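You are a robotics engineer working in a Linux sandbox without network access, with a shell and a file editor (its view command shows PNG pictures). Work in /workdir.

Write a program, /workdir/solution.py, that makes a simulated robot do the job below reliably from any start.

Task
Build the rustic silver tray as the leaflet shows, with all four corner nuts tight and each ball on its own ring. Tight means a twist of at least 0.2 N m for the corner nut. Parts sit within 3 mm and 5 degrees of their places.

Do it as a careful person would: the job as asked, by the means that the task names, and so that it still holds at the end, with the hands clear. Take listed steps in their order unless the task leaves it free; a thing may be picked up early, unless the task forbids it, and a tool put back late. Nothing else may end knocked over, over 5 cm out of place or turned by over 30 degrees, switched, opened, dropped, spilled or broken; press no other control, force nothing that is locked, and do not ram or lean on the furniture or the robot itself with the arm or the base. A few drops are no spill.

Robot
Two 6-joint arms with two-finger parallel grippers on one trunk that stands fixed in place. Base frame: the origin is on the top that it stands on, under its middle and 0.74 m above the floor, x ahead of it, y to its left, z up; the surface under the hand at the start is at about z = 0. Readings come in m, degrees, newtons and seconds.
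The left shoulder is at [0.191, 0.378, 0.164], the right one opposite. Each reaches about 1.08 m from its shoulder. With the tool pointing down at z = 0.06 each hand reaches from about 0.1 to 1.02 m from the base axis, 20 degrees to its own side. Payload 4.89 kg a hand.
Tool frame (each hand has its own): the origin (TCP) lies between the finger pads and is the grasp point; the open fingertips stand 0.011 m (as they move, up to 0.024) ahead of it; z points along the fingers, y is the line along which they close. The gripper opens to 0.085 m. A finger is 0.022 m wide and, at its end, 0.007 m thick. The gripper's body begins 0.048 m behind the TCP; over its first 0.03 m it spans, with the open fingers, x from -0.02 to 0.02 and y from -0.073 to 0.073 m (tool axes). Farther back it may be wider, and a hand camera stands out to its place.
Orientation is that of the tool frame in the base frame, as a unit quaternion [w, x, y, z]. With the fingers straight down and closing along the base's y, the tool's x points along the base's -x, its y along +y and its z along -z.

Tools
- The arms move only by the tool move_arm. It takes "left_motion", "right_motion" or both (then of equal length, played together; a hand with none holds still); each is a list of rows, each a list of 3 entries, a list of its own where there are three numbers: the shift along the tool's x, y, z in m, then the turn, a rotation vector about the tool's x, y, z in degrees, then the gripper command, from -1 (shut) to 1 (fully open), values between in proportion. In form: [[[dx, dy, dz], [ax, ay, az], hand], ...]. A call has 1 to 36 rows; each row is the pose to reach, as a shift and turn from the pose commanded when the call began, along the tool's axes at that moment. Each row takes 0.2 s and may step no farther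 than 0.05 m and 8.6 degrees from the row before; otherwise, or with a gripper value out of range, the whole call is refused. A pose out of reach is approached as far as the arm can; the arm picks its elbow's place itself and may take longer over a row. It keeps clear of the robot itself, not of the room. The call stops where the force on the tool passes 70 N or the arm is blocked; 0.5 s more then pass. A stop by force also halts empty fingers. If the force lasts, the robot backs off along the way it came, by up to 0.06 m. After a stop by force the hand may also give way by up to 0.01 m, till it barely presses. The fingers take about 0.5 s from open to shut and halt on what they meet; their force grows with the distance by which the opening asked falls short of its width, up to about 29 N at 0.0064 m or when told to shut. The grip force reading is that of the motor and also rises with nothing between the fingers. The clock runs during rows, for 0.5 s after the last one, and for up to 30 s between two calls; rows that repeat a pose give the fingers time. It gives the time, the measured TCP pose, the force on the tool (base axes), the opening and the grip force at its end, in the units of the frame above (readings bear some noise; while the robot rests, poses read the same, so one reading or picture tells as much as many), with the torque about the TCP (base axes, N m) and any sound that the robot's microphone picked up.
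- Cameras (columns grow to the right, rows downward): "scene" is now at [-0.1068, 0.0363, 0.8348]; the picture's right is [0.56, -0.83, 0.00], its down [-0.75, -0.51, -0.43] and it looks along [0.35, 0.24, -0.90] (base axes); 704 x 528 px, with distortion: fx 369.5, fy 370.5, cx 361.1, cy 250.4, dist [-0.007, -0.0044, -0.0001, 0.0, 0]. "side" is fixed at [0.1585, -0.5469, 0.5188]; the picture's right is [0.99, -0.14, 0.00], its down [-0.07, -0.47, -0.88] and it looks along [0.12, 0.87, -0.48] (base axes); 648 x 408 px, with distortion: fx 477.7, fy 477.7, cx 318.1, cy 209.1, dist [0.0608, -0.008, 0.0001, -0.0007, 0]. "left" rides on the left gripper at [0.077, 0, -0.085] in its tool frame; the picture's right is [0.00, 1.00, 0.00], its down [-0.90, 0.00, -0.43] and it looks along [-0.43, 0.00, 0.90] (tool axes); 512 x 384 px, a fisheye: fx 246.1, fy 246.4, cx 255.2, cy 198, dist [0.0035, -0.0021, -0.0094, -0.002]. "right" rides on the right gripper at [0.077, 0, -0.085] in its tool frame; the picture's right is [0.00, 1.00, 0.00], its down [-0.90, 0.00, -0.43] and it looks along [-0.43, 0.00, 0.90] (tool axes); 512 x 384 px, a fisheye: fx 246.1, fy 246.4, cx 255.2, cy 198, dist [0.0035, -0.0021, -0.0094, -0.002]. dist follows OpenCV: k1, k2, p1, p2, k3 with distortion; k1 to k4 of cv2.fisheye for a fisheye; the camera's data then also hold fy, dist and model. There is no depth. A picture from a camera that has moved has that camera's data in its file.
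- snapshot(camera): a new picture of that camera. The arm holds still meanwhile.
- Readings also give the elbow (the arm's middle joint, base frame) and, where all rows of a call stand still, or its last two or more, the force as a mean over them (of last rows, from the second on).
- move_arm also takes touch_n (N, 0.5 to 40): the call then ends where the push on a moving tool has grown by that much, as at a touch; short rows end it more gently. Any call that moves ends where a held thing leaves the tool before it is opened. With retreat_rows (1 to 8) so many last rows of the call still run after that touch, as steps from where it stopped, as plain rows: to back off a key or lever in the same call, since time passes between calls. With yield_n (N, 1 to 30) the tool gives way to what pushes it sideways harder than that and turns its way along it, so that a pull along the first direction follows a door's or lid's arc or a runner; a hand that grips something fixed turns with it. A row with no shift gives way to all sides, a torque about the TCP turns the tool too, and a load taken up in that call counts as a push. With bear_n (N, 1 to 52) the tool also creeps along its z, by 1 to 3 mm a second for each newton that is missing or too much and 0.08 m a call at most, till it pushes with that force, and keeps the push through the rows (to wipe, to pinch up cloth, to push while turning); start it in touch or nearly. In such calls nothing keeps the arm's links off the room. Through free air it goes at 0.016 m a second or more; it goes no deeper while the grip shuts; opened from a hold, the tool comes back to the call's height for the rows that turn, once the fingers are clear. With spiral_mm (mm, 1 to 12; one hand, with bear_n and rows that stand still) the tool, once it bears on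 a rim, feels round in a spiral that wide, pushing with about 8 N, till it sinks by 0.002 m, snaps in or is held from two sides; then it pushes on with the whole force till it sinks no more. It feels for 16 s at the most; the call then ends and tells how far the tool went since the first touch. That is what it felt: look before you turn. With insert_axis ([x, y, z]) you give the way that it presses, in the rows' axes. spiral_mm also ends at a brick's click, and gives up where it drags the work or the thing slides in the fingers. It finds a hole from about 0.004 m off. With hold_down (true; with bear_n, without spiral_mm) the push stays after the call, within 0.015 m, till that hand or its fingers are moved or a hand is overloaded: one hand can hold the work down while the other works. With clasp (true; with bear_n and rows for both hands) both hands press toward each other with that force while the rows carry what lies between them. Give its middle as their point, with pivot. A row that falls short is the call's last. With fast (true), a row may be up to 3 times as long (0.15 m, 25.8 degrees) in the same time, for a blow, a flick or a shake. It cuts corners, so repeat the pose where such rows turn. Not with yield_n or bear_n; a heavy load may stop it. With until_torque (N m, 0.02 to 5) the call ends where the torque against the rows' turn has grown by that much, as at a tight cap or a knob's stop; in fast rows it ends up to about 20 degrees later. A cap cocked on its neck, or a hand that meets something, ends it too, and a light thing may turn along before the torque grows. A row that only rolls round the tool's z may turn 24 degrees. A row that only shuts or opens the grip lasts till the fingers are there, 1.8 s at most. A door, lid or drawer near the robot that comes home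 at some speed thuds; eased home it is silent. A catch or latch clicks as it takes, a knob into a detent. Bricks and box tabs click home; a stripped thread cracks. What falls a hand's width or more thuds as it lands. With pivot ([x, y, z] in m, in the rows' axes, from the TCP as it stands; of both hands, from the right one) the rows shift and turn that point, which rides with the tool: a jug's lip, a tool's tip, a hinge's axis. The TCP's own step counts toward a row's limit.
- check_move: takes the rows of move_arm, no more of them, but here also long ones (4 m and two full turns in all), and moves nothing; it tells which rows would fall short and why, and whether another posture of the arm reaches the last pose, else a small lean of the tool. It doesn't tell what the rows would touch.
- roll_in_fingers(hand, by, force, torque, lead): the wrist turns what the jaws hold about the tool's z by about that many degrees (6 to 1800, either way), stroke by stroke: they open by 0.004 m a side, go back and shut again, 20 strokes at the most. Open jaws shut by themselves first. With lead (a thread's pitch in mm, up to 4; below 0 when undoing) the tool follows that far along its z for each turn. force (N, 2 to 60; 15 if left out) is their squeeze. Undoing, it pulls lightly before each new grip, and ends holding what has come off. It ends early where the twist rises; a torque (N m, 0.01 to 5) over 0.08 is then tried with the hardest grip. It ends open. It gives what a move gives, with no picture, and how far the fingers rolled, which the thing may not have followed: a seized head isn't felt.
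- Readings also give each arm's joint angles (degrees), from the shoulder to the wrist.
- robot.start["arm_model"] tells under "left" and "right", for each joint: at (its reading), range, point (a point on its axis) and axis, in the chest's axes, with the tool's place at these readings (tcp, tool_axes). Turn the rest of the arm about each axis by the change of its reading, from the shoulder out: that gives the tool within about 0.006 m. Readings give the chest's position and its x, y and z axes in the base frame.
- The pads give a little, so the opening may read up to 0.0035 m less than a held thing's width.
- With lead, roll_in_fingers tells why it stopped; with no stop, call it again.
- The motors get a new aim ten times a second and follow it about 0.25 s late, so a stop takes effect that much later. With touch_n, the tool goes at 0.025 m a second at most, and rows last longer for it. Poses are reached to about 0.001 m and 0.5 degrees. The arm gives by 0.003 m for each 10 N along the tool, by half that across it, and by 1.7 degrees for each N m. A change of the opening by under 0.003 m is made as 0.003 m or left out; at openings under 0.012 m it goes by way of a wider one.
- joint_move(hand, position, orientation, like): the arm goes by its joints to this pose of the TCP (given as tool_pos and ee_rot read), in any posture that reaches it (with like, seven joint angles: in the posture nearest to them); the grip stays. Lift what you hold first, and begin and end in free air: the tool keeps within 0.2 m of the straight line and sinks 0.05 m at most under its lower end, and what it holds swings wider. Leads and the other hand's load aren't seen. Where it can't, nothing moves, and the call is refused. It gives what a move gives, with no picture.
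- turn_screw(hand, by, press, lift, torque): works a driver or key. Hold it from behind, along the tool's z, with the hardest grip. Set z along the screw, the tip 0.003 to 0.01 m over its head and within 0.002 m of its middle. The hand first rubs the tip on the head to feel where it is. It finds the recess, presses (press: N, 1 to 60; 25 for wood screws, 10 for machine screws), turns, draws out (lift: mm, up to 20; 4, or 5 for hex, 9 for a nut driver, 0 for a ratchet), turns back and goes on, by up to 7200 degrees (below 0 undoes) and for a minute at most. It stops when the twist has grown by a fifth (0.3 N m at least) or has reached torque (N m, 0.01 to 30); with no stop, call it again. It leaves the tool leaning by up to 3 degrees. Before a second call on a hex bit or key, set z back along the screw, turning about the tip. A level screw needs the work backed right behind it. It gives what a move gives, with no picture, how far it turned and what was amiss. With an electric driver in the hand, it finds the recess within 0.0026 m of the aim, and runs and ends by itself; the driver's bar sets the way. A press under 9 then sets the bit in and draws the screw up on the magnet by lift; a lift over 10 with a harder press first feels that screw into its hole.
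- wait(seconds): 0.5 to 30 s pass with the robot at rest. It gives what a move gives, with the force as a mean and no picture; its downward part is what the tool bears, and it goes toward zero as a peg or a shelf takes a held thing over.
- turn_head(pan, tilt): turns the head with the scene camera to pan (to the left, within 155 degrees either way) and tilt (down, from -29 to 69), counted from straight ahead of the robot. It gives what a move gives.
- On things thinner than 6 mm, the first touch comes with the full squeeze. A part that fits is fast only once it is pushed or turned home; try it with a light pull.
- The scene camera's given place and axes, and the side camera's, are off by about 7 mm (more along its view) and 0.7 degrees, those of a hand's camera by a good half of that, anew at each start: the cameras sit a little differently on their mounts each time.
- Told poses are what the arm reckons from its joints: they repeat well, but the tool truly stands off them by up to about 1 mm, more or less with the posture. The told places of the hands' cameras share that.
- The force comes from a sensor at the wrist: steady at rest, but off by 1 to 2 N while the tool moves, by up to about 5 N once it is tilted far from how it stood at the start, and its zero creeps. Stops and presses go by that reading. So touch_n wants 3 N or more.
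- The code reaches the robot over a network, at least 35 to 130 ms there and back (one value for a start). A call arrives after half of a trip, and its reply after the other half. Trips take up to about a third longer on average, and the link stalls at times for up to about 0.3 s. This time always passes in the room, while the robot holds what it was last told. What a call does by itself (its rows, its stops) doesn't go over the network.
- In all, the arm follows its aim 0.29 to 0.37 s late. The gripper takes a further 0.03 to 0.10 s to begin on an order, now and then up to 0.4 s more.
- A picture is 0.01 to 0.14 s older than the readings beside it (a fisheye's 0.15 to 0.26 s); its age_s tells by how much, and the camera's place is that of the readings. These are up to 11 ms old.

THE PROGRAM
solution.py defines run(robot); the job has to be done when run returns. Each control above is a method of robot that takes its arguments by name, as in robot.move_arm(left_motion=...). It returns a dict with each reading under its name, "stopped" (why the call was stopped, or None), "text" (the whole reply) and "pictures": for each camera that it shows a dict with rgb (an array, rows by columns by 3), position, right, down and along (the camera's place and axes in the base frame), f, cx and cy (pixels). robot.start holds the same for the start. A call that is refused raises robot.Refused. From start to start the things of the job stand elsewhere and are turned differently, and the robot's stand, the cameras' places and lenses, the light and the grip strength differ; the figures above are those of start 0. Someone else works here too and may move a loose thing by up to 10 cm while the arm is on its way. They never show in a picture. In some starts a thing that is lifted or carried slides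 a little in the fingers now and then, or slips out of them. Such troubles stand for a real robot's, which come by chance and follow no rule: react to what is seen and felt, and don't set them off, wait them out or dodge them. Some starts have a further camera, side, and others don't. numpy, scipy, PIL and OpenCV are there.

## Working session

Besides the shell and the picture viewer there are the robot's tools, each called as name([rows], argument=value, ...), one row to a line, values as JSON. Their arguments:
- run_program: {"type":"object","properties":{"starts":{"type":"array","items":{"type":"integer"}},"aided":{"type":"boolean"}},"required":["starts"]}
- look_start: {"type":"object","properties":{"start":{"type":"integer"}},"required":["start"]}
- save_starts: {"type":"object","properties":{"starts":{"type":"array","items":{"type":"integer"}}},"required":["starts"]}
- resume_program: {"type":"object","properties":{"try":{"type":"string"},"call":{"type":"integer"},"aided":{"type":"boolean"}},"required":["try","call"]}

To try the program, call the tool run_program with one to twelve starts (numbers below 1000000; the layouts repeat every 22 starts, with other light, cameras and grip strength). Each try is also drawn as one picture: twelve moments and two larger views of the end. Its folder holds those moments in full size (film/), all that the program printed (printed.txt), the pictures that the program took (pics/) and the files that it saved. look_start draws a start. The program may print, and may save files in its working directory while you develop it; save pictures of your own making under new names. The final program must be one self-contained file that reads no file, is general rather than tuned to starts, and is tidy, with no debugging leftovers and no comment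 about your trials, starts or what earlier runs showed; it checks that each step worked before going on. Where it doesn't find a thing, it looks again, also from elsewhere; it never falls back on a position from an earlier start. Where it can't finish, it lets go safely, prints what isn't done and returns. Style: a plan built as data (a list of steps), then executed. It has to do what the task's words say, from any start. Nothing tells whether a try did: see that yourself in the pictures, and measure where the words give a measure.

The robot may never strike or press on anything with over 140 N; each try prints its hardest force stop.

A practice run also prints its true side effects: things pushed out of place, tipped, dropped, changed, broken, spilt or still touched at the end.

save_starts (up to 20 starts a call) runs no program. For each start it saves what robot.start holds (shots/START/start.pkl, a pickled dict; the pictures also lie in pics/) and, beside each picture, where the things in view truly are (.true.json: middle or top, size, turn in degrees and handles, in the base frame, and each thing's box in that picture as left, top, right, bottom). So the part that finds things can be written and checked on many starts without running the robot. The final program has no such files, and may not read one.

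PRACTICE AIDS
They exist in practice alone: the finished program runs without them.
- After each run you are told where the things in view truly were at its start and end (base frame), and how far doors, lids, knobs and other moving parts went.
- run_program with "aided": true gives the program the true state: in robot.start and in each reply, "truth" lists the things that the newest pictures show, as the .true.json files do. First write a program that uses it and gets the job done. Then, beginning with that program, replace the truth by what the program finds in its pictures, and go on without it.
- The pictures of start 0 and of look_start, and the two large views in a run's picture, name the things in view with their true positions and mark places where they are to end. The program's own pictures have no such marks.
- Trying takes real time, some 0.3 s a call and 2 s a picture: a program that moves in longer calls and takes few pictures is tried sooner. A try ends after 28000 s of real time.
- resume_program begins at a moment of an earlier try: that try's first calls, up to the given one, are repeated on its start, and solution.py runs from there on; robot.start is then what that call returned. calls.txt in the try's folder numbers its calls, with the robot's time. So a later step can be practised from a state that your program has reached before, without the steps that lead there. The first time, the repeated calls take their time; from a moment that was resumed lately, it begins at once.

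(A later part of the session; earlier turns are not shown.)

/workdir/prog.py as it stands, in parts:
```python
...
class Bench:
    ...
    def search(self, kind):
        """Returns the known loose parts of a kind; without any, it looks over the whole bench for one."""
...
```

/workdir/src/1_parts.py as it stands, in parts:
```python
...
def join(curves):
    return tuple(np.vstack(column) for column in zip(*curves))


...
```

```bash
cd /workdir && cat src/6_skills.py
```

```text
# ---------------------------------------------------------------- handling the parts

LINE_UP_HEIGHT = POST_TOP + 0.006
TOLERANCE = {'slat': 0.0007, 'nut': 0.0005, 'ring': 0.0006, 'ball': 0.002}
THREAD_PITCH, STROKE_GAP = 0.00125, 0.034
SNUG_TORQUE, TIGHT_TORQUE, AIMED_TORQUE = 0.14, 0.2, 0.26
NUT_GRIP = next(grips(NUT))[1]


class Builder(Bench):
    """The skills that the plan's steps call on."""

    def post_strain(self, floors):
        """The cost of working on the four posts of a floor at each of these poses."""
        posts = (floors @ np.array([(*post, 0, 1) for post in POSTS]).T)[..., :2, :]
        out = np.array([np.linalg.norm(posts - arm.base[:, None], axis=-2) for arm in self.arms])
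        costs = np.interp(out, [0.229, 0.233, 0.28, 0.5, 0.55, 0.888, 0.892], [10, 1.5, 0, 0, 4, 5, 12]).min(axis=0)
        return (costs + np.interp(out.min(axis=0), [SHOULDER_SWEEP, SHOULDER_SWEEP + 0.01], [100, 0])).sum(axis=-1)

    def floor_path(self):
        """The poses by which the floor slides and turns over bare bench to where its posts are easiest to reach."""
        steps = np.arange(-16, 17)
        slides = np.array([[shift(x, y) for y in 0.01 * steps] for x in 0.01 * steps])
        poses = slides[:, :, None] @ np.array([self.tray.pose @ turn(z=yaw) for yaw in 6.5 * steps])
        room = self.margin(FLOOR, poses)
        toll = 4 * np.maximum(0.02 - room, 0) + 2 * (room < 0.003)
        lengths = 0.03 * np.linalg.norm(np.indices((3, 3, 3)) - 1, axis=0)
        effort = np.full(room.shape, 1e6)
        effort[16, 16, 16] = 0
        for _ in range(80):
            effort = np.minimum(effort, ndimage.grey_erosion(effort, structure=-lengths, mode='nearest') + toll)
        cost = effort + self.post_strain(poses) + 60 * np.maximum(0.026 - room, 0) + 10 * (room < 0.01) + 0.8 * (effort > 0)
        cells = [np.array(np.unravel_index(cost.argmin(), cost.shape))]
        effort = np.pad(effort, 1, constant_values=1e6)
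        while (cells[-1] != 16).any():
            x, y, yaw = cells[-1]
            around = effort[x:x + 3, y:y + 3, yaw:yaw + 3] + np.where(lengths > 0, lengths, 1e6)
            cells.append(cells[-1] + np.unravel_index(around.argmin(), around.shape) - 1)
        return [poses[tuple(cell)] for cell in reversed(cells)]

    def slide_floor(self, path):
        """Takes the floor by a middle peg along the path, as far as one grip allows."""
        obstacles, gap, options = self.obstacles(), PEG.width + 0.012, []
        for arm, peg, spin in itertools.product(self.arms, BARE_PEGS[1:3], spins(PEG)):
            grip = peg.pose @ spin @ shift(z=finger_reach(gap)) @ DOWN
            way = list(itertools.takewhile(lambda tool: arm.leeway(tool) > 0.002, (floor @ grip for floor in path)))
            if len(way) > 1:
                cost = strain(arm, way[0], gap, obstacles) + self.blindness(way[0]) + apart(way[-1], shift(*arm.base))
                options.append((cost - len(way), arm, grip, len(way)))
        if not options:
            raise Trouble('no peg of the floor is within reach')
        _, arm, grip, count = min(options, key=lambda option: option[0])
        self.use(arm).opening = gap
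        arm.travel(arm.raised(path[0] @ grip, HOVER_HEIGHT))
        if self.track([arm.look()]) and np.linalg.norm(self.tray.pose[:2] - path[0][:2], axis=0).max() < 0.02:
            arm.settle(shift(z=0.012) @ self.tray.pose @ grip, 0.001)
            arm.lower(shift(z=-0.004) @ self.tray.pose @ grip)
            arm.set_opening(0.0)
            if abs(arm.gap - PEG.width) < 0.004:
                grip = inverse(self.tray.pose) @ shift(z=0.0005) @ arm.tool
                way = [floor @ grip for floor in path[1:count]]
                arm.play([pose for ends in zip([arm.tool, *way], way) for pose in line(*ends, 0.008)], touch_n=15)
                self.tray = replace(self.tray, pose=level(arm.tool @ inverse(grip)))
            arm.set_opening(gap)
            arm.go(arm.raised(arm.tool, HOVER_HEIGHT))
        self.find_tray(arm)

    def position_floor(self):
        """Moves the floor to where every post is within reach and clear of the arms' shoulders."""
        for _ in range(4):
            path = self.floor_path()
            if len(path) == 1:
                break
            self.slide_floor(path)
        if self.post_strain(self.tray.pose) >= 100:
            raise Trouble('the floor still lies too near an arm')

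    def blindness(self, tool):
        """The cost of the pegs that the camera would not see from above this tool pose."""
        x, y, _ = apply(inverse(tool) @ self.tray.pose, [peg.pose[:3, 3] for peg in BARE_PEGS]).T
        return 0.25 * np.sum((x < -0.06) | (x > 0.135) | (abs(y) > 0.2))

    def route_to_tray(self, thing, place):
        at_goal = self.obstacles(thing)

        def drawback(arm, tool):
            if thing.kind is not NUT:
                return self.blindness(tool)
            first, last = stroke_range(arm, tool, at_goal) if tilt_of(tool) < 1 else (0, 0)
            return self.blindness(tool) + (200 / (last - first) + 0.005 * abs(first + last) if last - first > 40 else np.inf)

        return best_route(self.arms, thing, self.tray.pose @ place, self.obstacles(thing, signs=True), at_goal, drawback)

    def free_spots(self, kind):
        """Poses for a part to be set down: where others of its kind lay, and on bare bench from the middle outward."""
        obstacles = self.obstacles(signs=True)
        grid = [shift(x, y) for y in sorted(np.arange(-0.5, 0.501, 0.025), key=abs) for x in (0.32, 0.38, 0.26)]
        bare = [spot for spot in grid if self.margin(kind, spot) > 0.025 and apart(spot, self.tray.pose) > 0.2 + kind.length / 2]
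        vacated = [level(thing.pose, thing.pose[2, 3]) for thing in self.taken if thing.kind is kind]
        return [spot for spot in vacated + bare if obstacles.distance(apply(spot, corners(kind))) > 0.015]

    def choose(self, kind, place):
        """The best route for a loose part to the place, and None; failing that, one to a spot for the other arm, and that spot."""
        things = self.search(kind)
        routes = [route for route in (self.route_to_tray(thing, place) for thing in things) if route]
        if routes:
            return min(routes, key=lambda route: route.cost - 2 * route.thing.score), None
        for spot in self.free_spots(kind):
            onward = self.route_to_tray(Thing(kind, spot), place)
            for thing in things if onward and onward.cost < 8 else []:
                route = best_route(self.arms, thing, spot, self.obstacles(thing, signs=True), self.obstacles(thing))
                if route:
                    return route, spot
        self.loose = [thing for thing in self.loose if thing.kind is not kind]
        raise Trouble(f'no arm can bring the {kind.name} to its place')

    def examine(self, route):
        """Looks at a route's thing from aside and from above. Returns whether it lies as the route expects."""
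        arm, expected, tool = self.use(route.arm), route.thing, route.taking()
        arm.opening = min(opening_to_take(expected.kind) + 0.02, FULL_GAP)
        above = arm.raised(tool, HOVER_HEIGHT)
        asides = [arm.raised(above @ shift(x, y), HOVER_HEIGHT) for x in (-0.05, 0.0) for y in (0.06, -0.06)]
        aside = max(asides, key=lambda pose: min(arm.leeway(pose), 0.005))
        arm.travel(aside)
        views = [arm.look()]
        arm.go(above)
        views.append(arm.look())
        self.loose.remove(expected)
        middle = shift(z=expected.kind.height / 2)
        rolls = [middle @ turn(x=roll) @ inverse(middle) for roll in (0, -22, 22)] if expected.kind.shape == 'slat' else [np.eye(4)]
        spread = [0.005, 0.005, 0.005] + ([10, 6, 3] if expected.kind.shape == 'slat' else [0, 0, 0])
        thing = best_fit(expected, rolls, views, spread)
        if not (sure(thing) and all(view.has_colours(thing) for view in views)):
            self.look_round(arm, expected)
            return False
        self.loose.append(thing)
        route.thing = thing
        change = untwist(inverse(expected.pose) @ thing.pose)
        return np.linalg.norm(change[:3]) < 0.006 and np.linalg.norm(change[3:]) < 5

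    def grasp(self, route):
        """Takes a route's thing and lifts it."""
        arm, thing, tool = route.arm, route.thing, route.taking()
        arm.opening = opening_to_take(thing.kind)
        ready = shift(z=thing.kind.height + 0.008) @ tool
        arm.settle(ready, 0.0007)
        if arm.lower(tool) and arm.tool[2, 3] > tool[2, 3] + 0.004:
            raise Trouble(f'the fingers met something on the way down to the {thing.kind.name}')
        arm.set_opening(0.0)
        if abs(arm.gap - thing.kind.width) > 0.004:
            raise Trouble(f'the fingers missed the {thing.kind.name}')
        self.loose.remove(thing)
        self.taken.append(replace(thing, pose=thing.pose @ route.take_spin))
        arm.held = Thing(thing.kind, inverse(route.grip) @ shift(z=tool[2, 3] - arm.tool[2, 3]))
        arm.go(arm.raised(arm.tool, 0.11))
        self.inspect(arm)

    def inspect(self, arm):
        """Checks that the part is still held, and measures how it lies in the fingers. Returns the view past it."""
        kind = arm.held.kind
        if arm.gap < kind.width - 0.004:
            raise Trouble(f'the {kind.name} slipped out of the fingers')
        view = arm.look()
        thing, slat = arm.load(), kind.shape == 'slat'
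        if not thing.score:
            thing = fit(thing, [view], [0.003, 0.001, 0, 0, 0, 0.2 * slat])
        slid = fit(thing, [view], [0.004, 0, 0.002 * slat, 0, 3 * slat, 0])
        if misfit(slid, thing.pose) > 0.0015 and slid.score > view.match(thing) + 0.1:
            thing = slid
        arm.held = thing.moved(inverse(view.tool))
        return view.without([thing])

    def line_up(self, arm, place):
        """Brings the held part over its place, just above the height of the posts, as the camera sees both."""
        kind = arm.held.kind

        def goal():
            return shift(z=LINE_UP_HEIGHT - place[2, 3]) @ self.tray.pose @ place @ inverse(arm.held.pose)

        arm.travel(arm.raised(goal(), 0.17), 0.3 if kind is LONG_SLAT else 0.2)
        views = [self.inspect(arm)]
        if not self.track(views):
            views = [self.find_tray(arm)]
            arm.travel(arm.raised(goal(), 0.17))
        for _ in range(4):
            if arm.leeway(goal()) < -0.005:
                raise Trouble(f'the place of the {kind.name} is out of reach')
            arm.settle(goal(), TOLERANCE[kind.shape], apply(arm.held.pose, anchors(kind)))
            if not self.track(views + [self.inspect(arm)]):
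                raise Trouble('the tray has moved')
            if misfit(arm.load(), self.tray.pose @ place) < 1.2 * TOLERANCE[kind.shape]:
                break

    def let_go(self, arm):
        """Opens the fingers and rises. Returns the part as it was left."""
        thing = arm.load()
        arm.set_opening(opening_to_leave(thing.kind))
        arm.held = None
        arm.go(arm.raised(arm.tool, HOVER_HEIGHT + 0.02))
        return thing

    def set_down(self, arm, spot):
        """Leaves the held part on the bench."""
        tool = spot @ inverse(arm.held.pose)
        arm.travel(shift(z=0.03) @ tool, 0.3 if arm.held.kind is LONG_SLAT else 0.2)
        arm.lower(shift(z=-0.004) @ tool)
        self.loose.append(replace(self.let_go(arm), score=0.9))

    def bring(self, kind, place):
        """Gets a part of the kind lined up over the place. Returns the arm that holds it, and the place as turned for it."""
        for _ in range(8):
            route, spot = self.choose(kind, place)
            if self.examine(route):
                self.grasp(route)
                if spot is None:
                    self.line_up(route.arm, place @ route.leave_spin)
                    return route.arm, place @ route.leave_spin
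                self.set_down(route.arm, spot @ route.leave_spin)
        raise Trouble(f'the {kind.name} is never where it was last seen')

    def above(self, arm, place):
        """How far the held part is above its place."""
        return arm.load().pose[2, 3] - place[2, 3]

    def press_home(self, arm, place, within):
        """Lowers the held part, feeling for the way where it is held up. Returns whether it came this near its place."""
        for _ in range(3):
            arm.lower(shift(z=-self.above(arm, place) - 0.003) @ arm.tool)
            if self.above(arm, place) < within:
                return True
            arm.feel_round()
        return self.above(arm, place) < within

    def confirm(self, arm, kind, place):
        """Checks by sight that a part sits at its place, and notes it as built in."""
        view = arm.look()
        expected = Thing(kind, self.tray.pose @ place)
        if not self.track([view.without([expected])]):
            view = self.find_tray(arm)
        expected = Thing(kind, self.tray.pose @ place)
        thing = fit(expected, [view], [0.005, 0.005, 0, 0, 0, 0])
        if thing.score < 0.3 or misfit(thing, expected.pose) > 0.003:
            raise Trouble(f'the {kind.name} does not sit at its place')
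        self.mount(expected)

    def slip_on(self, arm, place):
        """Works the held slat over its posts' tips and shoulders. Returns whether it got down to its place."""
        arm.lower(shift(z=POST_SHOULDER + 0.003 - arm.load().pose[2, 3]) @ arm.tool)
        for _ in range(3):
            arm.feel_round()
            if arm.load().pose[2, 3] < POST_SHOULDER - 0.004:
                arm.lower(shift(z=-self.above(arm, place) - 0.002) @ arm.tool, 8)
            if self.above(arm, place) < 0.005:
                return arm.gap > LONG_SLAT.width - 0.004
        return False

    def stack(self, kind, place):
        """Slips a slat or a handle over two posts."""
        arm, place = self.bring(kind, place)
        for _ in range(3):
            if self.slip_on(arm, place):
                self.let_go(arm)
                return self.mount(Thing(kind, self.tray.pose @ place))
            arm.go(arm.raised(arm.tool, 0.12))
            self.line_up(arm, place)
        raise Trouble(f'the {kind.name} does not go over the posts')

    def seat(self, kind, place):
        """Sets a ring round its peg, or a ball on its ring."""
        arm, place = self.bring(kind, place)
        ready = shift(z=0.012 - self.above(arm, place)) @ arm.tool
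        arm.go(ready)
        arm.settle(ready, TOLERANCE[kind.shape], apply(arm.held.pose, anchors(kind)))
        self.press_home(arm, place, 0.002 if kind is RING else 0.02)
        self.let_go(arm)
        self.confirm(arm, kind, place)

    def fasten(self, kind, place):
        arm, place = self.bring(kind, place)
        if not self.press_home(arm, place, 0.0092):
            raise Trouble('the cap nut does not go onto the post')
        try:
            self.screw(arm, place)
        finally:
            self.let_go(arm)
        self.confirm(arm, kind, place)

    def screw(self, arm, place):
        """Turns the held nut down its post, stroke by stroke, till the torque measured at rest shows it tight."""
        rise = self.above(arm, place)
        seated = self.tray.pose @ place @ NUT_GRIP
        first, last = stroke_range(arm, seated, self.obstacles())
        seated = shift(*arm.load().pose[:2, 3], arm.tool[2, 3] - rise) @ shift(*-seated[:3, 3]) @ seated @ turn(z=first)
        arm.go(shift(z=rise) @ seated)
        turned = 0

        def regrip():
            start = shift(z=max(0.0, rise - THREAD_PITCH * turned / 360)) @ seated
            back = helix(arm.tool, wrap(yaw_of(arm.tool) - yaw_of(start) + 90) - 90, 23)
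            arm.play([arm.tool, *back, start, start, start], [STROKE_GAP] * (len(back) + 3) + [0.0])
            if arm.gap < NUT.width - 0.004:
                raise Trouble('the cap nut came off the post')

        while not arm.play(helix(arm.tool, last - first, 23), until_torque=SNUG_TORQUE):
            turned += last - first
            if turned > 9 * 360:
                raise Trouble('the cap nut does not take the thread')
            regrip()
        torques = []
        for _ in range(2):
            arm.set_opening(STROKE_GAP)
            zero = arm.torque
            regrip()
            for pose in helix(arm.tool, min(50, last - first), 5):
                arm.play([pose])
                torques.append(arm.torque - zero)
                if torques[-1] > AIMED_TORQUE:
                    return
            if max(torques) > TIGHT_TORQUE + 0.01:
                return
        raise Trouble('the cap nut does not get tight')

    def recover(self):
        """Puts back whatever is held, looks for what fell, and lifts both hands clear."""
        for arm in self.arms:
            arm.mishaps += [arm.aim] * (arm.aim is not None)
            fallen = None
            if arm.held and arm.gap < arm.held.kind.width - 0.004:
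                fallen, arm.held = arm.load(), None
            if arm.held is None and arm.tool[2, 3] < 0.13:
                arm.set_opening(min(FULL_GAP, max(arm.opening, arm.gap + 0.008)))
            arm.go(arm.raised(arm.tool, max(HOVER_HEIGHT, arm.tool[2, 3])))
            if arm.held:
                self.set_down(arm, self.taken[-1].pose)
            if fallen:
                self.look_round(arm, fallen)


def stroke_range(arm, tool, obstacles):
    """How far the open fingers can roll backward and forward from this pose on a post."""
    def free(angle):
        rolled = tool @ turn(z=angle)
        return arm.leeway(rolled) > 0.001 and obstacles.distance(apply(rolled, hand_points(STROKE_GAP))) > 0.002

    return [max(itertools.takewhile(free, range(0, 91 * sense, 10 * sense)), key=abs, default=0) for sense in (-1, 1)]


def helix(tool, angle, pace):
    """The poses by which a hand rolls so far, following a nut along its thread."""
    angles = np.linspace(0, angle, int(abs(angle) / pace) + 2)[1:]
    return [tool @ shift(z=THREAD_PITCH * angle / 360) @ turn(z=angle) for angle in angles]


def anchors(kind):
    """The points of a part that have to meet the tray: a slat's holes, or the middle."""
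    return [(*hole, 0) for hole in holes(kind)] if kind.shape == 'slat' else [(0, 0, 0)]


def misfit(thing, place):
    """How far, on the level, a part is from where it belongs."""
    points = anchors(thing.kind)
    return np.linalg.norm((apply(thing.pose, points) - apply(place, points))[:, :2], axis=1).max()
```

```bash
cd /workdir && cat devrun.py st.sh lg.sh vv.py ed.py off.py build.py; ls runs | tail -20
```

```text
"""dev wrapper: tracing, state snapshots for resume"""
import sys,pickle,glob,time,traceback,os
import prog as P
from prog import *
np.set_printoptions(precision=2,suppress=True,linewidth=200)
class Proxy:
    def __init__(s,r): s.r=r;s.n=0;s.start=r.start;s.Refused=r.Refused;s.truth=None
    def __getattr__(s,k):
        if k.startswith('__'): raise AttributeError(k)
        f=getattr(s.r,k)
        def g(*a,**kw):
            s.n+=1;r=f(*a,**kw)
            if k=='snapshot': s.truth=r.get('truth');s.truth=s.truth.get('things') if isinstance(s.truth,dict) else s.truth
            if k=='move_arm' and not {'until_torque','touch_n','bear_n'}&set(kw) and len(list(kw.values())[0])==1 and sys._getframe(2).f_code.co_name=='screw': log('  twist',r[list(kw)[0][:-7]+'_moment'])
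            if 'sound' in r['text'] or 'hear' in r['text']: log('  SOUND',[l for l in r['text'].split('\n') if 'sound' in l or 'hear' in l])
            if 'until_torque' in kw and r['stopped']: log('  torque stop',kw['until_torque'],r['stopped'][:60],r['left_moment'],r['right_moment'])
            elif r['stopped'] and 'as was asked' not in r['stopped']: log('  STOP',r['stopped'][:150])
            return r
        return g
    def __getstate__(s): return {'n':s.n}
LOG=[];RB=[None];FITS=[]
def log(*a): LOG.append(f'[{RB[0].n}] '+' '.join(map(str,a)))
def ps(p): return f"({p[0,3]*1e3:.1f},{p[1,3]*1e3:.1f},{p[2,3]*1e3:.1f} y{yaw_of(p):.2f} t{tilt_of(p):.1f})"
def tw(p): return untwist(p)*[1e3,1e3,1e3,1,1,1]
def truth(a):
    T=[t for t in (RB[0].truth or []) if 'centre' in t]
    c=apply(a.load().pose,[0,0,a.held.kind.height/2 if a.held.kind is not HANDLE else .022])
    t=min(T,key=lambda t:np.linalg.norm(t['centre']-c),default=None)
    if t is None or np.linalg.norm(t['centre']-c)>.03: return ''
    return 'TRUE-est %s tilt %s'%(np.round((t['centre']-c)@a.tool[:3,:3]*1e3,1),t.get('tilt'))
def wrapm(cls,name,fn):
    old=getattr(cls,name)
    def new(self,*a,**k):
        r=old(self,*a,**k);fn(self,r,*a,**k);return r
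    setattr(cls,name,new)
def looked(s,v): v.call=RB[0].n
wrapm(Arm,'look',looked)
_fit=P.fit
def fit2(thing,views,spread,*a,**k):
    r=_fit(thing,views,spread,*a,**k)
    if sys._getframe(1).f_code.co_name!='detect':
        for v in views: FITS.append((v.call,v.mount.copy(),v.tool,np.packbits(v.clear),r.kind.name,r.pose,r.score,[(m.kind.name,m.pose) for m in r.marks],sys._getframe(1).f_code.co_name))
    return r
P.fit=fit2
wrapm(Bench,'survey',lambda s,r:log('survey back %.3f'%s.back,ps(s.tray.pose),'\n'+'\n'.join(f'   {k.name}: '+' '.join(f'{ps(t.pose)}{t.score:.2f}' for t in s.loose if t.kind is k) for k in KIT)))
wrapm(Bench,'calibrate',lambda s,r,a:log('calib',a.hand,a.mount*[1e3,1e3,1e3,1,1,1],ps(s.tray.pose),'%.2f'%s.tray.score))
wrapm(Bench,'track',lambda s,r,v,*a:log('  track',r,len(v),ps(s.tray.pose),'%.2f'%s.tray.score))
wrapm(Bench,'note',lambda s,r,v,k,*a:len(k)<9 and log('  note',[(t.kind.name,ps(t.pose),round(t.score,2)) for t in r]))
wrapm(Builder,'floor_path',lambda s,r:log('path',len(r),ps(r[0]),ps(r[-1]),'strain %.2f -> %.2f'%(s.post_strain(r[0]),s.post_strain(r[-1]))))
wrapm(Builder,'choose',lambda s,r,k,p:log('choose',k.name,r[0].arm.hand,'cost %.2f'%r[0].cost,ps(r[0].thing.pose),'tool',ps(r[0].taking()),'->',ps(s.tray.pose@p@r[0].leave_spin@r[0].grip) if r[1] is None else 'RELAY '+ps(r[1])))
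wrapm(Builder,'examine',lambda s,r,ro:log('  examine',r,ps(ro.thing.pose),'%.2f'%ro.thing.score))
wrapm(Builder,'inspect',lambda s,r,a:log('  held',tw(a.held.pose@turn(x=180)),'%.2f'%a.held.score,'gap',a.gap,truth(a)))
wrapm(Builder,'press_home',lambda s,r,a,p,w:log('  pressed',r,'%.1f'%(s.above(a,p)*1e3),'misfit %.2f'%(1e3*_mis(a.load(),s.tray.pose@p))))
wrapm(Arm,'lower',lambda s,r,g,*a:r and log('  touch',ps(s.tool),'dz %.1f'%(1e3*(s.tool[2,3]-g[2,3]))))
def hz(a): return 'held z %.1f'%(1e3*(a.tool@a.held.pose)[2,3]) if a.held else ''
def ft(a): return f"grip {a.readings[a.hand+'_gripper_force']} F{np.array(a.readings[a.hand+'_wrist_force'])} M{np.array(a.readings[a.hand+'_moment'])} gap {a.gap}"
wrapm(Arm,'feel_round',lambda s,r,*a:log('  bear',hz(s),ft(s)))
wrapm(Builder,'slip_on',lambda s,r,a,p:log('  slip_on',r,hz(a),ft(a)))
wrapm(Builder,'screw',lambda s,r,a,p:log('  screwed',hz(a),ft(a)))
_mis=P.misfit
def mis(t,p):
    r=_mis(t,p)
    if sys._getframe(1).f_code.co_name!='inspect' or r>.0012: log('  misfit %.2f'%(r*1e3),sys._getframe(1).f_code.co_name,'%.2f'%t.score,tw(inverse(p)@t.pose))
    return r
P.misfit=mis
KINDS={k.name:k for k in vars(P).values() if isinstance(k,Kind)}
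P.Kind.__reduce__=lambda k:(kind_named,(k.name,))
def kind_named(n): return KINDS[n]
def go(robot,resume=None,stop=None,hook=None):
    rb=RB[0]=Proxy(robot);plan=make_plan();first=0
    P.print=lambda *a:(log('##',*a),(isinstance(a[0],str) and ': ' in a[0]) and print(rb.n,*a))
    if resume:
        first=resume[1];b=pickle.load(open(glob.glob(f'/workdir/runs/{resume[0]}*/state{first}.pkl')[0],'rb'));rb.n=b.arms[0].robot.n
        for a in b.arms: a.robot=rb
        b.arms[0].readings.update({k:v for k,v in robot.start.items() if k in b.arms[0].readings})
    else: b=Builder(rb)
    t0=time.time()
    try:
        if hook: hook(b)
        for i,st in list(enumerate(plan))[first:stop]:
            log('== step',i,st.title,'clock',b.arms[0].readings['clock'],'real %.0f'%(time.time()-t0))
            if not carry_out(b,st): print('FAILED at',i,st.title);break
            b.arms[0].readings.pop('pictures',None)
            pickle.dump(b,open(f'state{i+1}.pkl','wb'))
    except Exception: print(traceback.format_exc()[-1500:])
    finally:
        print('real %.0f'%(time.time()-t0));open('log.txt','w').write('\n'.join(LOG));pickle.dump(FITS,open('fits.pkl','wb'))
#!/bin/bash
# st.sh "args of devrun.go"
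cd /workdir; python3 build.py
printf 'import sys; sys.path.insert(0,"/workdir")\nimport devrun\ndef run(robot): devrun.go(robot,%s)\n' "$1" > solution.py
#!/bin/bash
# lg.sh RUN [from-regex]
sed -n "/${2:-.}/,\$p" /workdir/runs/$1*/log.txt | grep -v "track True" | sed 's/stopped in row.*(\(left\|right\) hand)[^[]*//; s/stopped in row [0-9]* //' | cut -c1-${3:-165}
"""vv.py cols width RUN:call[:crop] ... draws logged fits (crop = x0,y0,x1,y1); suffix r on call = raw"""
import sys,pickle
from off import *
import devrun
def picfile(run,call):
    sn=[int(l.split()[0]) for l in open(run+'/calls.txt') if 'snapshot' in l];fs=pics(run[5:])
    return dict(zip(sn[::-1],fs[::-1]))[call]
def load(run,call):
    F=pickle.load(open(run+'/fits.pkl','rb'))
    fs=[f for f in F if f[0]==call]
    p=loadpic(picfile(run,call))
    if not fs: return mkview(picfile(run,call)),[]
    v=View(p,fs[-1][2],0.022,fs[-1][1]);v.clear=np.unpackbits(fs[-1][3])[:v.clear.size].reshape(v.clear.shape)
    K=devrun.KINDS;th={}
    for f in fs: th.setdefault((f[4],f[8]),Thing(K[f[4]],f[5],f[6],tuple(Thing(K[n],q) for n,q in f[7])))
    return v,list(th.values())
def rundir(s):
    a,b=s.split('.');return f'runs/{int(a):03d}_start{b}'
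if __name__=='__main__':
    ims=[];lab=[]
    for a in sys.argv[3:]:
        a=a.split(':');raw=a[1].endswith('r');v,th=load(rundir(a[0]),int(a[1].rstrip('r')))
        crop=eval(a[2]) if len(a)>2 else None;k=4 if crop else 2
        im=draw(v,[] if raw else th,k,mask=not raw)
        if crop: im=im[crop[1]*k:crop[3]*k,crop[0]*k:crop[2]*k]
        ims.append(im);lab.append(a[0]+':'+a[1])
    montage(ims,'v/m1.png',int(sys.argv[1]),int(sys.argv[2]),lab)
def sub(f,a,b):
    s=open('/workdir/src/'+f).read();assert s.count(a)==1,(f,a,s.count(a));open('/workdir/src/'+f,'w').write(s.replace(a,b))
def between(f,a,b,new):
    """replace from the start of a up to (not including) b"""
    s=open('/workdir/src/'+f).read();assert s.count(a)==1,(f,a,s.count(a));i=s.index(a);j=s.index(b,i+1) if b else len(s);open('/workdir/src/'+f,'w').write(s[:i]+new+s[j:])
"""offline helpers"""
import json,glob,cv2,numpy as np
from prog import *
import prog as P
from dev import loadpic
from montage import montage
np.set_printoptions(precision=2,suppress=True,linewidth=200)
c,s=np.cos(np.radians(25.57)),np.sin(np.radians(25.57))
CAM=np.eye(4);CAM[:3,:3]=np.array([[0,1,0],[-c,0,-s],[-s,0,c]]).T;CAM[:3,3]=[.077,0,-.085]
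def mkview(f,gap=0.085,mount=None):
    p=loadpic(f);T=np.eye(4);T[:3,:3]=np.array([p['right'],p['down'],p['along']]).T;T[:3,3]=p['position']
    return View(p,T@inverse(CAM),gap,np.zeros(6) if mount is None else mount)
def pics(run): return [f for f in sorted(glob.glob(f'runs/{run}/pics/*.png'),key=lambda f:int(f.split('/')[-1].split('_')[0])) if '/000_' not in f]
def draw(v,things,k=2,mask=True,label=True):
    im=cv2.resize(v.lens['rgb'][...,::-1],None,fx=k,fy=k,interpolation=cv2.INTER_CUBIC)
    if mask:
        cs,_=cv2.findContours(cv2.resize(v.clear,None,fx=k,fy=k,interpolation=0),cv2.RETR_LIST,cv2.CHAIN_APPROX_SIMPLE);cv2.drawContours(im,cs,-1,(255,128,0),1)
    for t in things:
        for p,_,_ in v.outline(t):
            for u in (v.project(apply(t.pose,p))+.5)*k-.5: cv2.circle(im,(int(round(u[0])),int(round(u[1]))),1 if k>2 else 0,(0,0,255),-1)
        u=v.project(t.pose[:3,3])*k
        if label: cv2.putText(im,f'{t.kind.name[:5]} {t.score:.2f}',(int(u[0])-25,int(u[1])),0,0.4,(0,255,0),1)
    return im
ALL=[FLOOR,LONG_SLAT,SHORT_SLAT,HANDLE,NUT,RING,WHITE_BALL,LARGE_BALL,SMALL_BALL,GOLD_BALL]
import glob,sys
txt=''.join(open(f).read() for f in sorted(glob.glob('/workdir/src/[0-9]_*.py')))
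open('/workdir/prog.py','w').write(txt)
if len(sys.argv)>1: open('/workdir/solution.py','w').write(txt)
019_start16
020_start16
021_start16
022_start7
023_start3
023_start7
024_start0
024_start10
024_start17
024_start3
024_start7
024_start8
025_start17
025_start22
025_start23
025_start25
025_start26
025_start3
025_start39
025_start61
```

View /workdir/start0/pics/000_scene.png

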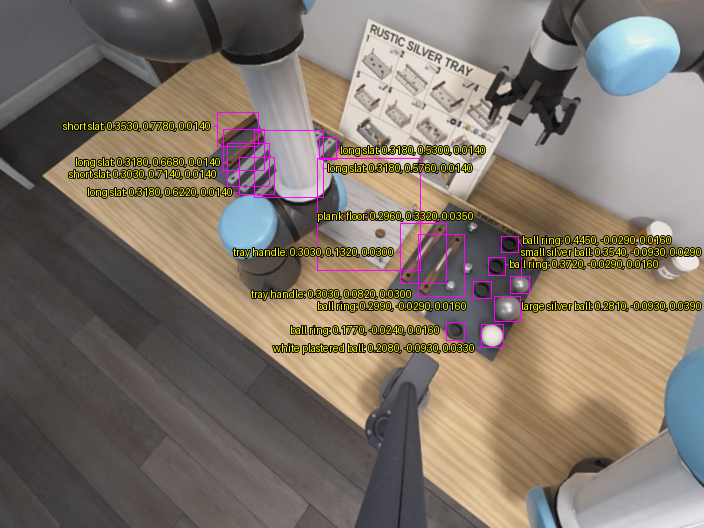

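```bash
cd /workdir && sed -n '/step 17/,$p' runs/024_start0/log.txt | cut -c1-150 | head -70; grep -h "twist\|screwed" runs/024_start*/log.txt | cut -c1-120 | awk 'NR<=60'
```

```text
[540] == step 17 ring 4 clock 1146.8 real 876
[540] choose ring left cost 2.84 (445.0,-29.9,7.3 y-0.00 t0.0) tool (445.0,-29.9,33.6 y-0.00 t0.0) -> (351.0,261.0,39.1 y-93.19 t0.0)
[544]   examine True (444.2,-28.7,8.9 y-0.00 t0.0) 0.80
[549]   held [-0.21  0.54 26.04 -0.    0.   -0.  ] 0.69 gap 0.038 TRUE-est [-0.4 -0.5  0.8] tilt 0
[551]   held [-0.21  0.54 26.04 -0.    0.    0.  ] 0.69 gap 0.038 TRUE-est [-0.8 -0.8  1.4] tilt 1
[551]   track True 1 (367.6,342.5,0.3 y-93.42 t0.0) 0.73
[554]   held [-0.21  0.54 26.04 -0.    0.   -0.  ] 0.69 gap 0.038 TRUE-est [-0.5 -0.4  0.4] tilt 0
[554]   track True 2 (367.7,342.3,0.1 y-93.45 t0.0) 0.75
[554]   misfit 0.43 line_up 0.69 [ 0.23  0.37 64.76  0.   -0.    0.21]
[556]   touch (350.3,261.6,38.7 y-93.24 t0.0) dz 3.7
[556]   pressed True 0.7 misfit 0.16
[559]   track True 1 (367.6,342.9,0.5 y-93.72 t0.0) 0.70
[559]   misfit 0.68 confirm 0.85 [-0.16  0.66  0.    0.    0.   -0.  ]
[559] ## done: ring 4
[559] == step 18 white ball clock 1177.5 real 893
[559] choose white ball left cost 1.08 (208.8,-92.8,8.5 y-0.00 t0.0) tool (208.8,-92.8,41.7 y-0.00 t0.0) -> (384.9,423.9,55.6 y86.28 t0.0)
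[563]   examine True (207.5,-93.0,10.1 y-0.00 t0.0) 0.97
[568]   held [-0.14  0.52 33.8  -0.    0.   -0.  ] 0.70 gap 0.0455 TRUE-est [-0.  -0.1  0.3] tilt 1
[570]   misfit 1.23 inspect 0.75 [-1.23  0.    0.   -0.   -0.   -0.  ]
[570]   held [-0.14  0.52 33.8  -0.    0.    0.  ] 0.70 gap 0.0455 TRUE-est [-0.3 -0.2  0.1] tilt 1
[570]   track True 1 (367.9,341.8,0.6 y-93.40 t0.0) 0.58
[572]   held [-0.14  0.52 33.8  -0.    0.    0.  ] 0.70 gap 0.0455 TRUE-est [ 0.6 -0.3  0.1] tilt 1
[572]   track True 2 (367.2,342.3,0.9 y-93.44 t0.0) 0.73
[572]   misfit 0.68 line_up 0.70 [-0.23  0.64 55.28  0.08 -0.08  0.03]
[574]   touch (385.4,423.2,55.7 y86.60 t0.1) dz 3.0
[574]   pressed True -0.0 misfit 0.86
[577]   track True 1 (367.5,341.9,0.1 y-93.37 t0.0) 0.55
[577]   misfit 1.08 confirm 0.81 [-1.08  0.09  0.    0.    0.   -0.  ]
[577] ## done: white ball
[577] == step 19 large silver ball clock 1210.5 real 917
[577] choose large silver ball left cost 0.75 (282.1,-93.0,7.6 y-0.00 t0.0) tool (282.1,-93.0,43.8 y-0.00 t0.0) -> (348.2,370.0,59.4 y26.63 t0.0)
[581]   examine True (280.5,-92.8,11.7 y-0.00 t0.0) 0.92
[586]   held [-0.31  0.52 37.08  0.    0.    0.  ] 0.70 gap 0.0555 TRUE-est [ 0.6 -0.1  1.2] tilt 1
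[588]   held [-0.31  0.52 37.08  0.   -0.   -0.  ] 0.70 gap 0.0555 TRUE-est [ 0.  -0.3  0.9] tilt 1
[588]   track False 1 (367.5,341.9,0.1 y-93.37 t0.0) 0.55
[590]   track False 1 (367.5,341.9,0.1 y-93.37 t0.0) 0.55
[592]   track False 1 (367.5,341.9,0.1 y-93.37 t0.0) 0.55
[595]   track False 1 (367.5,341.9,0.1 y-93.37 t0.0) 0.55
[597]   track True 1 (367.3,342.4,-0.0 y-93.45 t0.0) 0.57
[600]   held [-0.31  0.52 37.08  0.   -0.   -0.  ] 0.70 gap 0.0555 TRUE-est [ 0.6 -0.7  1. ] tilt 1
[600]   track False 2 (367.3,342.4,-0.0 y-93.45 t0.0) 0.57
[600] ## large silver ball: the tray has moved
[603]   touch (280.9,-93.4,48.9 y-0.11 t0.1) dz 4.1
[606] choose large silver ball left cost 1.06 (281.2,-93.0,11.8 y179.89 t0.1) tool (281.2,-92.9,48.0 y-0.11 t0.1) -> (348.0,370.6,59.2 y-138.45 t0.0)
[610]   examine True (280.4,-92.8,11.8 y179.89 t0.1) 0.93
[615]   held [-0.44  0.43 36.77 -0.   -0.   -0.  ] 0.69 gap 0.0555 TRUE-est [-0.4 -0.2  1.1] tilt 2
[617]   held [-0.44  0.43 36.77 -0.   -0.    0.  ] 0.69 gap 0.0555 TRUE-est [-0.4 -0.5  0.8] tilt 2
[617]   track False 1 (367.3,342.4,-0.0 y-93.45 t0.0) 0.57
[619]   track False 1 (367.3,342.4,-0.0 y-93.45 t0.0) 0.57
[621]   track False 1 (367.3,342.4,-0.0 y-93.45 t0.0) 0.57
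[624]   track False 1 (367.3,342.4,-0.0 y-93.45 t0.0) 0.57
[626]   track True 1 (367.5,342.4,-0.1 y-93.59 t0.0) 0.56
[629]   held [-0.44  0.43 36.77  0.   -0.    0.  ] 0.69 gap 0.0555 TRUE-est [ 0.3 -0.8  1.5] tilt 2
[629]   track False 2 (367.5,342.4,-0.1 y-93.59 t0.0) 0.56
[629] ## large silver ball: the tray has moved
[632]   touch (280.6,-93.0,48.6 y0.11 t0.4) dz 4.0
[635] choose large silver ball right cost 1.85 (281.0,-92.8,11.8 y-179.89 t0.4) tool (281.0,-92.6,48.0 y0.11 t0.2) -> (348.2,370.7,59.2 y-153.59 t0.0)
[642]   examine True (281.8,-93.1,11.2 y-179.89 t0.4) 0.95
[647]   held [ 0.26  0.25 36.83 -0.   -0.    0.  ] 0.70 gap 0.0555 TRUE-est [ 1.  -0.1  1.1] tilt 1
[649]   held [ 0.26  0.25 36.83 -0.   -0.    0.  ] 0.70 gap 0.0555 TRUE-est [-0.4 -1.1  0.9] tilt 1
[649]   track False 1 (367.5,342.4,-0.1 y-93.59 t0.0) 0.56
[651]   track True 1 (369.9,341.7,-0.2 y-92.15 t0.0) 0.67
[654]   held [ 0.26  0.25 36.83 -0.   -0.    0.  ] 0.70 gap 0.0555 TRUE-est [-0.8 -1.4  1.2] tilt 1
[654]   track False 2 (369.9,341.7,-0.2 y-92.15 t0.0) 0.67
[654] ## large silver ball: the tray has moved
[659]   touch (283.3,-93.0,48.5 y0.23 t0.3) dz 4.5
[661] choose large silver ball right cost 1.85 (282.9,-92.9,11.7 y-179.77 t0.3) tool (283.0,-92.8,47.9 y0.23 t0.3) -> (349.9,369.5,59.0 y27.85 t0.0)
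[665]   examine True (281.9,-93.1,10.7 y-179.77 t0.3) 0.95
[670]   held [-0.47  0.29 36.62  0.   -0.    0.  ] 0.64 gap 0.0555 TRUE-est [ 1.2  0.2 -0.3] tilt 3
[672]   held [-0.47  0.29 36.62  0.   -0.    0.  ] 0.64 gap 0.0555 TRUE-est [1.5 0.3 0.4] tilt 2
[273]   twist [-0.09, -0.26, 0.26]
[274]   twist [0.06, -0.27, 0.27]
[274]   screwed held z 61.3 grip 28.7 F[-1.3 -0.4 -0.3] M[ 0.06 -0.27  0.27] gap 0.0267
[338]   twist [-0.07, -0.13, 0.14]
[339]   twist [0.0, -0.2, 0.13]
[340]   twist [0.09, -0.17, 0.19]
[341]   twist [-0.08, -0.14, 0.24]
[342]   twist [-0.18, -0.15, 0.31]
[342]   screwed held z 60.7 grip 28.8 F[-0.1  0.7 -0.2] M[-0.18 -0.15  0.31] gap 0.0267
[408]   twist [-0.11, -0.26, 0.17]
[409]   twist [-0.06, -0.24, 0.2]
[410]   twist [-0.1, -0.16, 0.24]
[411]   twist [-0.1, -0.22, 0.31]
[411]   screwed held z 60.9 grip 28.8 F[-1.   0.6  0. ] M[-0.1  -0.22  0.31] gap 0.0267
[476]   twist [-0.1, -0.1, 0.12]
[477]   twist [0.01, -0.13, 0.16]
[478]   twist [-0.14, -0.17, 0.18]
[479]   twist [0.05, 0.0, 0.14]
[480]   twist [-0.02, -0.21, 0.24]
[481]   twist [-0.11, -0.23, 0.29]
[481]   screwed held z 60.3 grip 28.9 F[-1.3  0.8  1. ] M[-0.11 -0.23  0.29] gap 0.0267
[286]   twist [0.02, 0.06, 0.09]
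[287]   twist [0.02, 0.06, 0.17]
[288]   twist [-0.01, 0.11, 0.24]
[289]   twist [-0.12, 0.1, 0.14]
[290]   twist [0.03, 0.1, 0.2]
[291]   twist [0.04, 0.13, 0.14]
[292]   twist [0.04, 0.06, 0.08]
[293]   twist [-0.05, 0.02, 0.03]
[294]   twist [-0.01, 0.03, 0.15]
[295]   twist [-0.02, -0.01, 0.19]
[296]   twist [-0.07, 0.04, 0.12]
[296]   screwed held z 60.8 grip 25.7 F[-0.2 -1.1  2.7] M[-0.07  0.04  0.12] gap 0.0267
[361]   twist [0.0, 0.09, 0.18]
[362]   twist [-0.05, -0.06, 0.28]
[362]   screwed held z 60.2 grip 26.1 F[-0.2  0.3  0.2] M[-0.05 -0.06  0.28] gap 0.0267
[426]   twist [0.02, 0.07, 0.11]
[427]   twist [0.14, 0.05, 0.07]
[428]   twist [0.04, 0.11, 0.15]
[429]   twist [0.13, -0.01, 0.19]
[430]   twist [0.01, 0.03, 0.18]
[431]   twist [0.06, 0.02, 0.09]
[432]   twist [0.0, 0.06, 0.09]
[433]   twist [0.16, 0.18, 0.18]
[434]   twist [0.04, -0.01, 0.21]
[435]   twist [0.0, 0.05, 0.17]
[436]   twist [0.06, 0.11, 0.08]
[436]   screwed held z 59.7 grip 25.8 F[ 0.  -0.9  0.7] M[0.06 0.11 0.08] gap 0.0267
[513]   twist [0.15, -0.02, 0.12]
[514]   twist [0.07, 0.07, 0.2]
[515]   twist [0.12, 0.06, 0.21]
[516]   twist [0.07, 0.04, 0.24]
[517]   twist [0.09, -0.01, 0.17]
[518]   twist [0.09, 0.06, 0.12]
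[519]   twist [0.0, 0.05, 0.01]
[520]   twist [0.05, 0.05, 0.1]
[521]   twist [0.05, 0.1, 0.24]
[522]   twist [0.0, 0.04, 0.16]
[523]   twist [0.04, 0.09, 0.13]
[523]   screwed held z 60.1 grip 26.0 F[ 1.5 -0.5  0.2] M[0.04 0.09 0.13] gap 0.0267
```

```bash
cd /workdir && ls runs/024_start0 | head -40; for s in 0 3 7 8 10 17; do echo "== $s"; grep -h "twist\|screwed" runs/024_start$s/log.txt | python3 -c "
import sys,re
cur=[]
for l in sys.stdin:
    if 'twist' in l: cur.append(l.split(',')[-1].strip(' ]\n'))
    else: print(' '.join(cur),'|',re.search(r'held z \S+ grip \S+',l).group(0));cur=[]
"; done; grep -h -o "grip [0-9.]*" runs/02[345]_start*/log.txt | sort | uniq -c | sort -k3 -n | awk '{printf "%s ",$3}' | cut -c1-300
```

```text
calls.txt
film
film.png
fits.pkl
log.txt
pics
printed.txt
solution.py
state1.pkl
state10.pkl
state11.pkl
state12.pkl
state13.pkl
state14.pkl
state15.pkl
state16.pkl
state17.pkl
state18.pkl
state19.pkl
state2.pkl
state3.pkl
state4.pkl
state5.pkl
state6.pkl
state7.pkl
state8.pkl
state9.pkl
== 0
0.26 0.27 | held z 61.3 grip 28.7
0.14 0.13 0.19 0.24 0.31 | held z 60.7 grip 28.8
0.17 0.2 0.24 0.31 | held z 60.9 grip 28.8
0.12 0.16 0.18 0.14 0.24 0.29 | held z 60.3 grip 28.9
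== 3
== 7
0.22 0.23 0.3 0.34 | held z 59.9 grip 41.7
0.37 | held z 60.1 grip 41.5
0.27 0.3 | held z 59.7 grip 42.0
== 8
0.17 0.23 0.24 0.26 0.38 | held z 60.1 grip 40.0
0.25 0.35 | held z 60.6 grip 40.0
0.19 0.22 0.24 0.28 0.38 | held z 59.9 grip 40.2
0.17 0.19 0.31 0.32 | held z 59.9 grip 39.5
== 10
0.09 0.17 0.24 0.14 0.2 0.14 0.08 0.03 0.15 0.19 0.12 | held z 60.8 grip 25.7
0.18 0.28 | held z 60.2 grip 26.1
0.11 0.07 0.15 0.19 0.18 0.09 0.09 0.18 0.21 0.17 0.08 | held z 59.7 grip 25.8
0.12 0.2 0.21 0.24 0.17 0.12 0.01 0.1 0.24 0.16 0.13 | held z 60.1 grip 26.0
== 17
19.3 19.4 19.5 19.6 19.7 19.8 19.9 20.0 20.1 20.2 20.5 25.5 25.7 25.8 25.9 26.0 26.1 26.2 26.3 26.4 26.5 28.1 28.6 28.7 28.8 28.9 29.0 29.1 29.2 29.4 29.5 29.6 30.2 30.4 30.5 30.6 30.7 30.8 30.9 31.0 31.1 31.3 31.4 39.2 39.5 39.6 39.7 39.8 39.9 40.0 40.2 40.3 40.8 41.2 41.3 41.4 41.5 41.6 41.7 41.8 
```

```bash
cd /workdir && python3 vv.py 3 660 24.0:588 24.0:590 24.0:592 24.0:595 24.0:597 24.0:600
```

```text
(no output)
```

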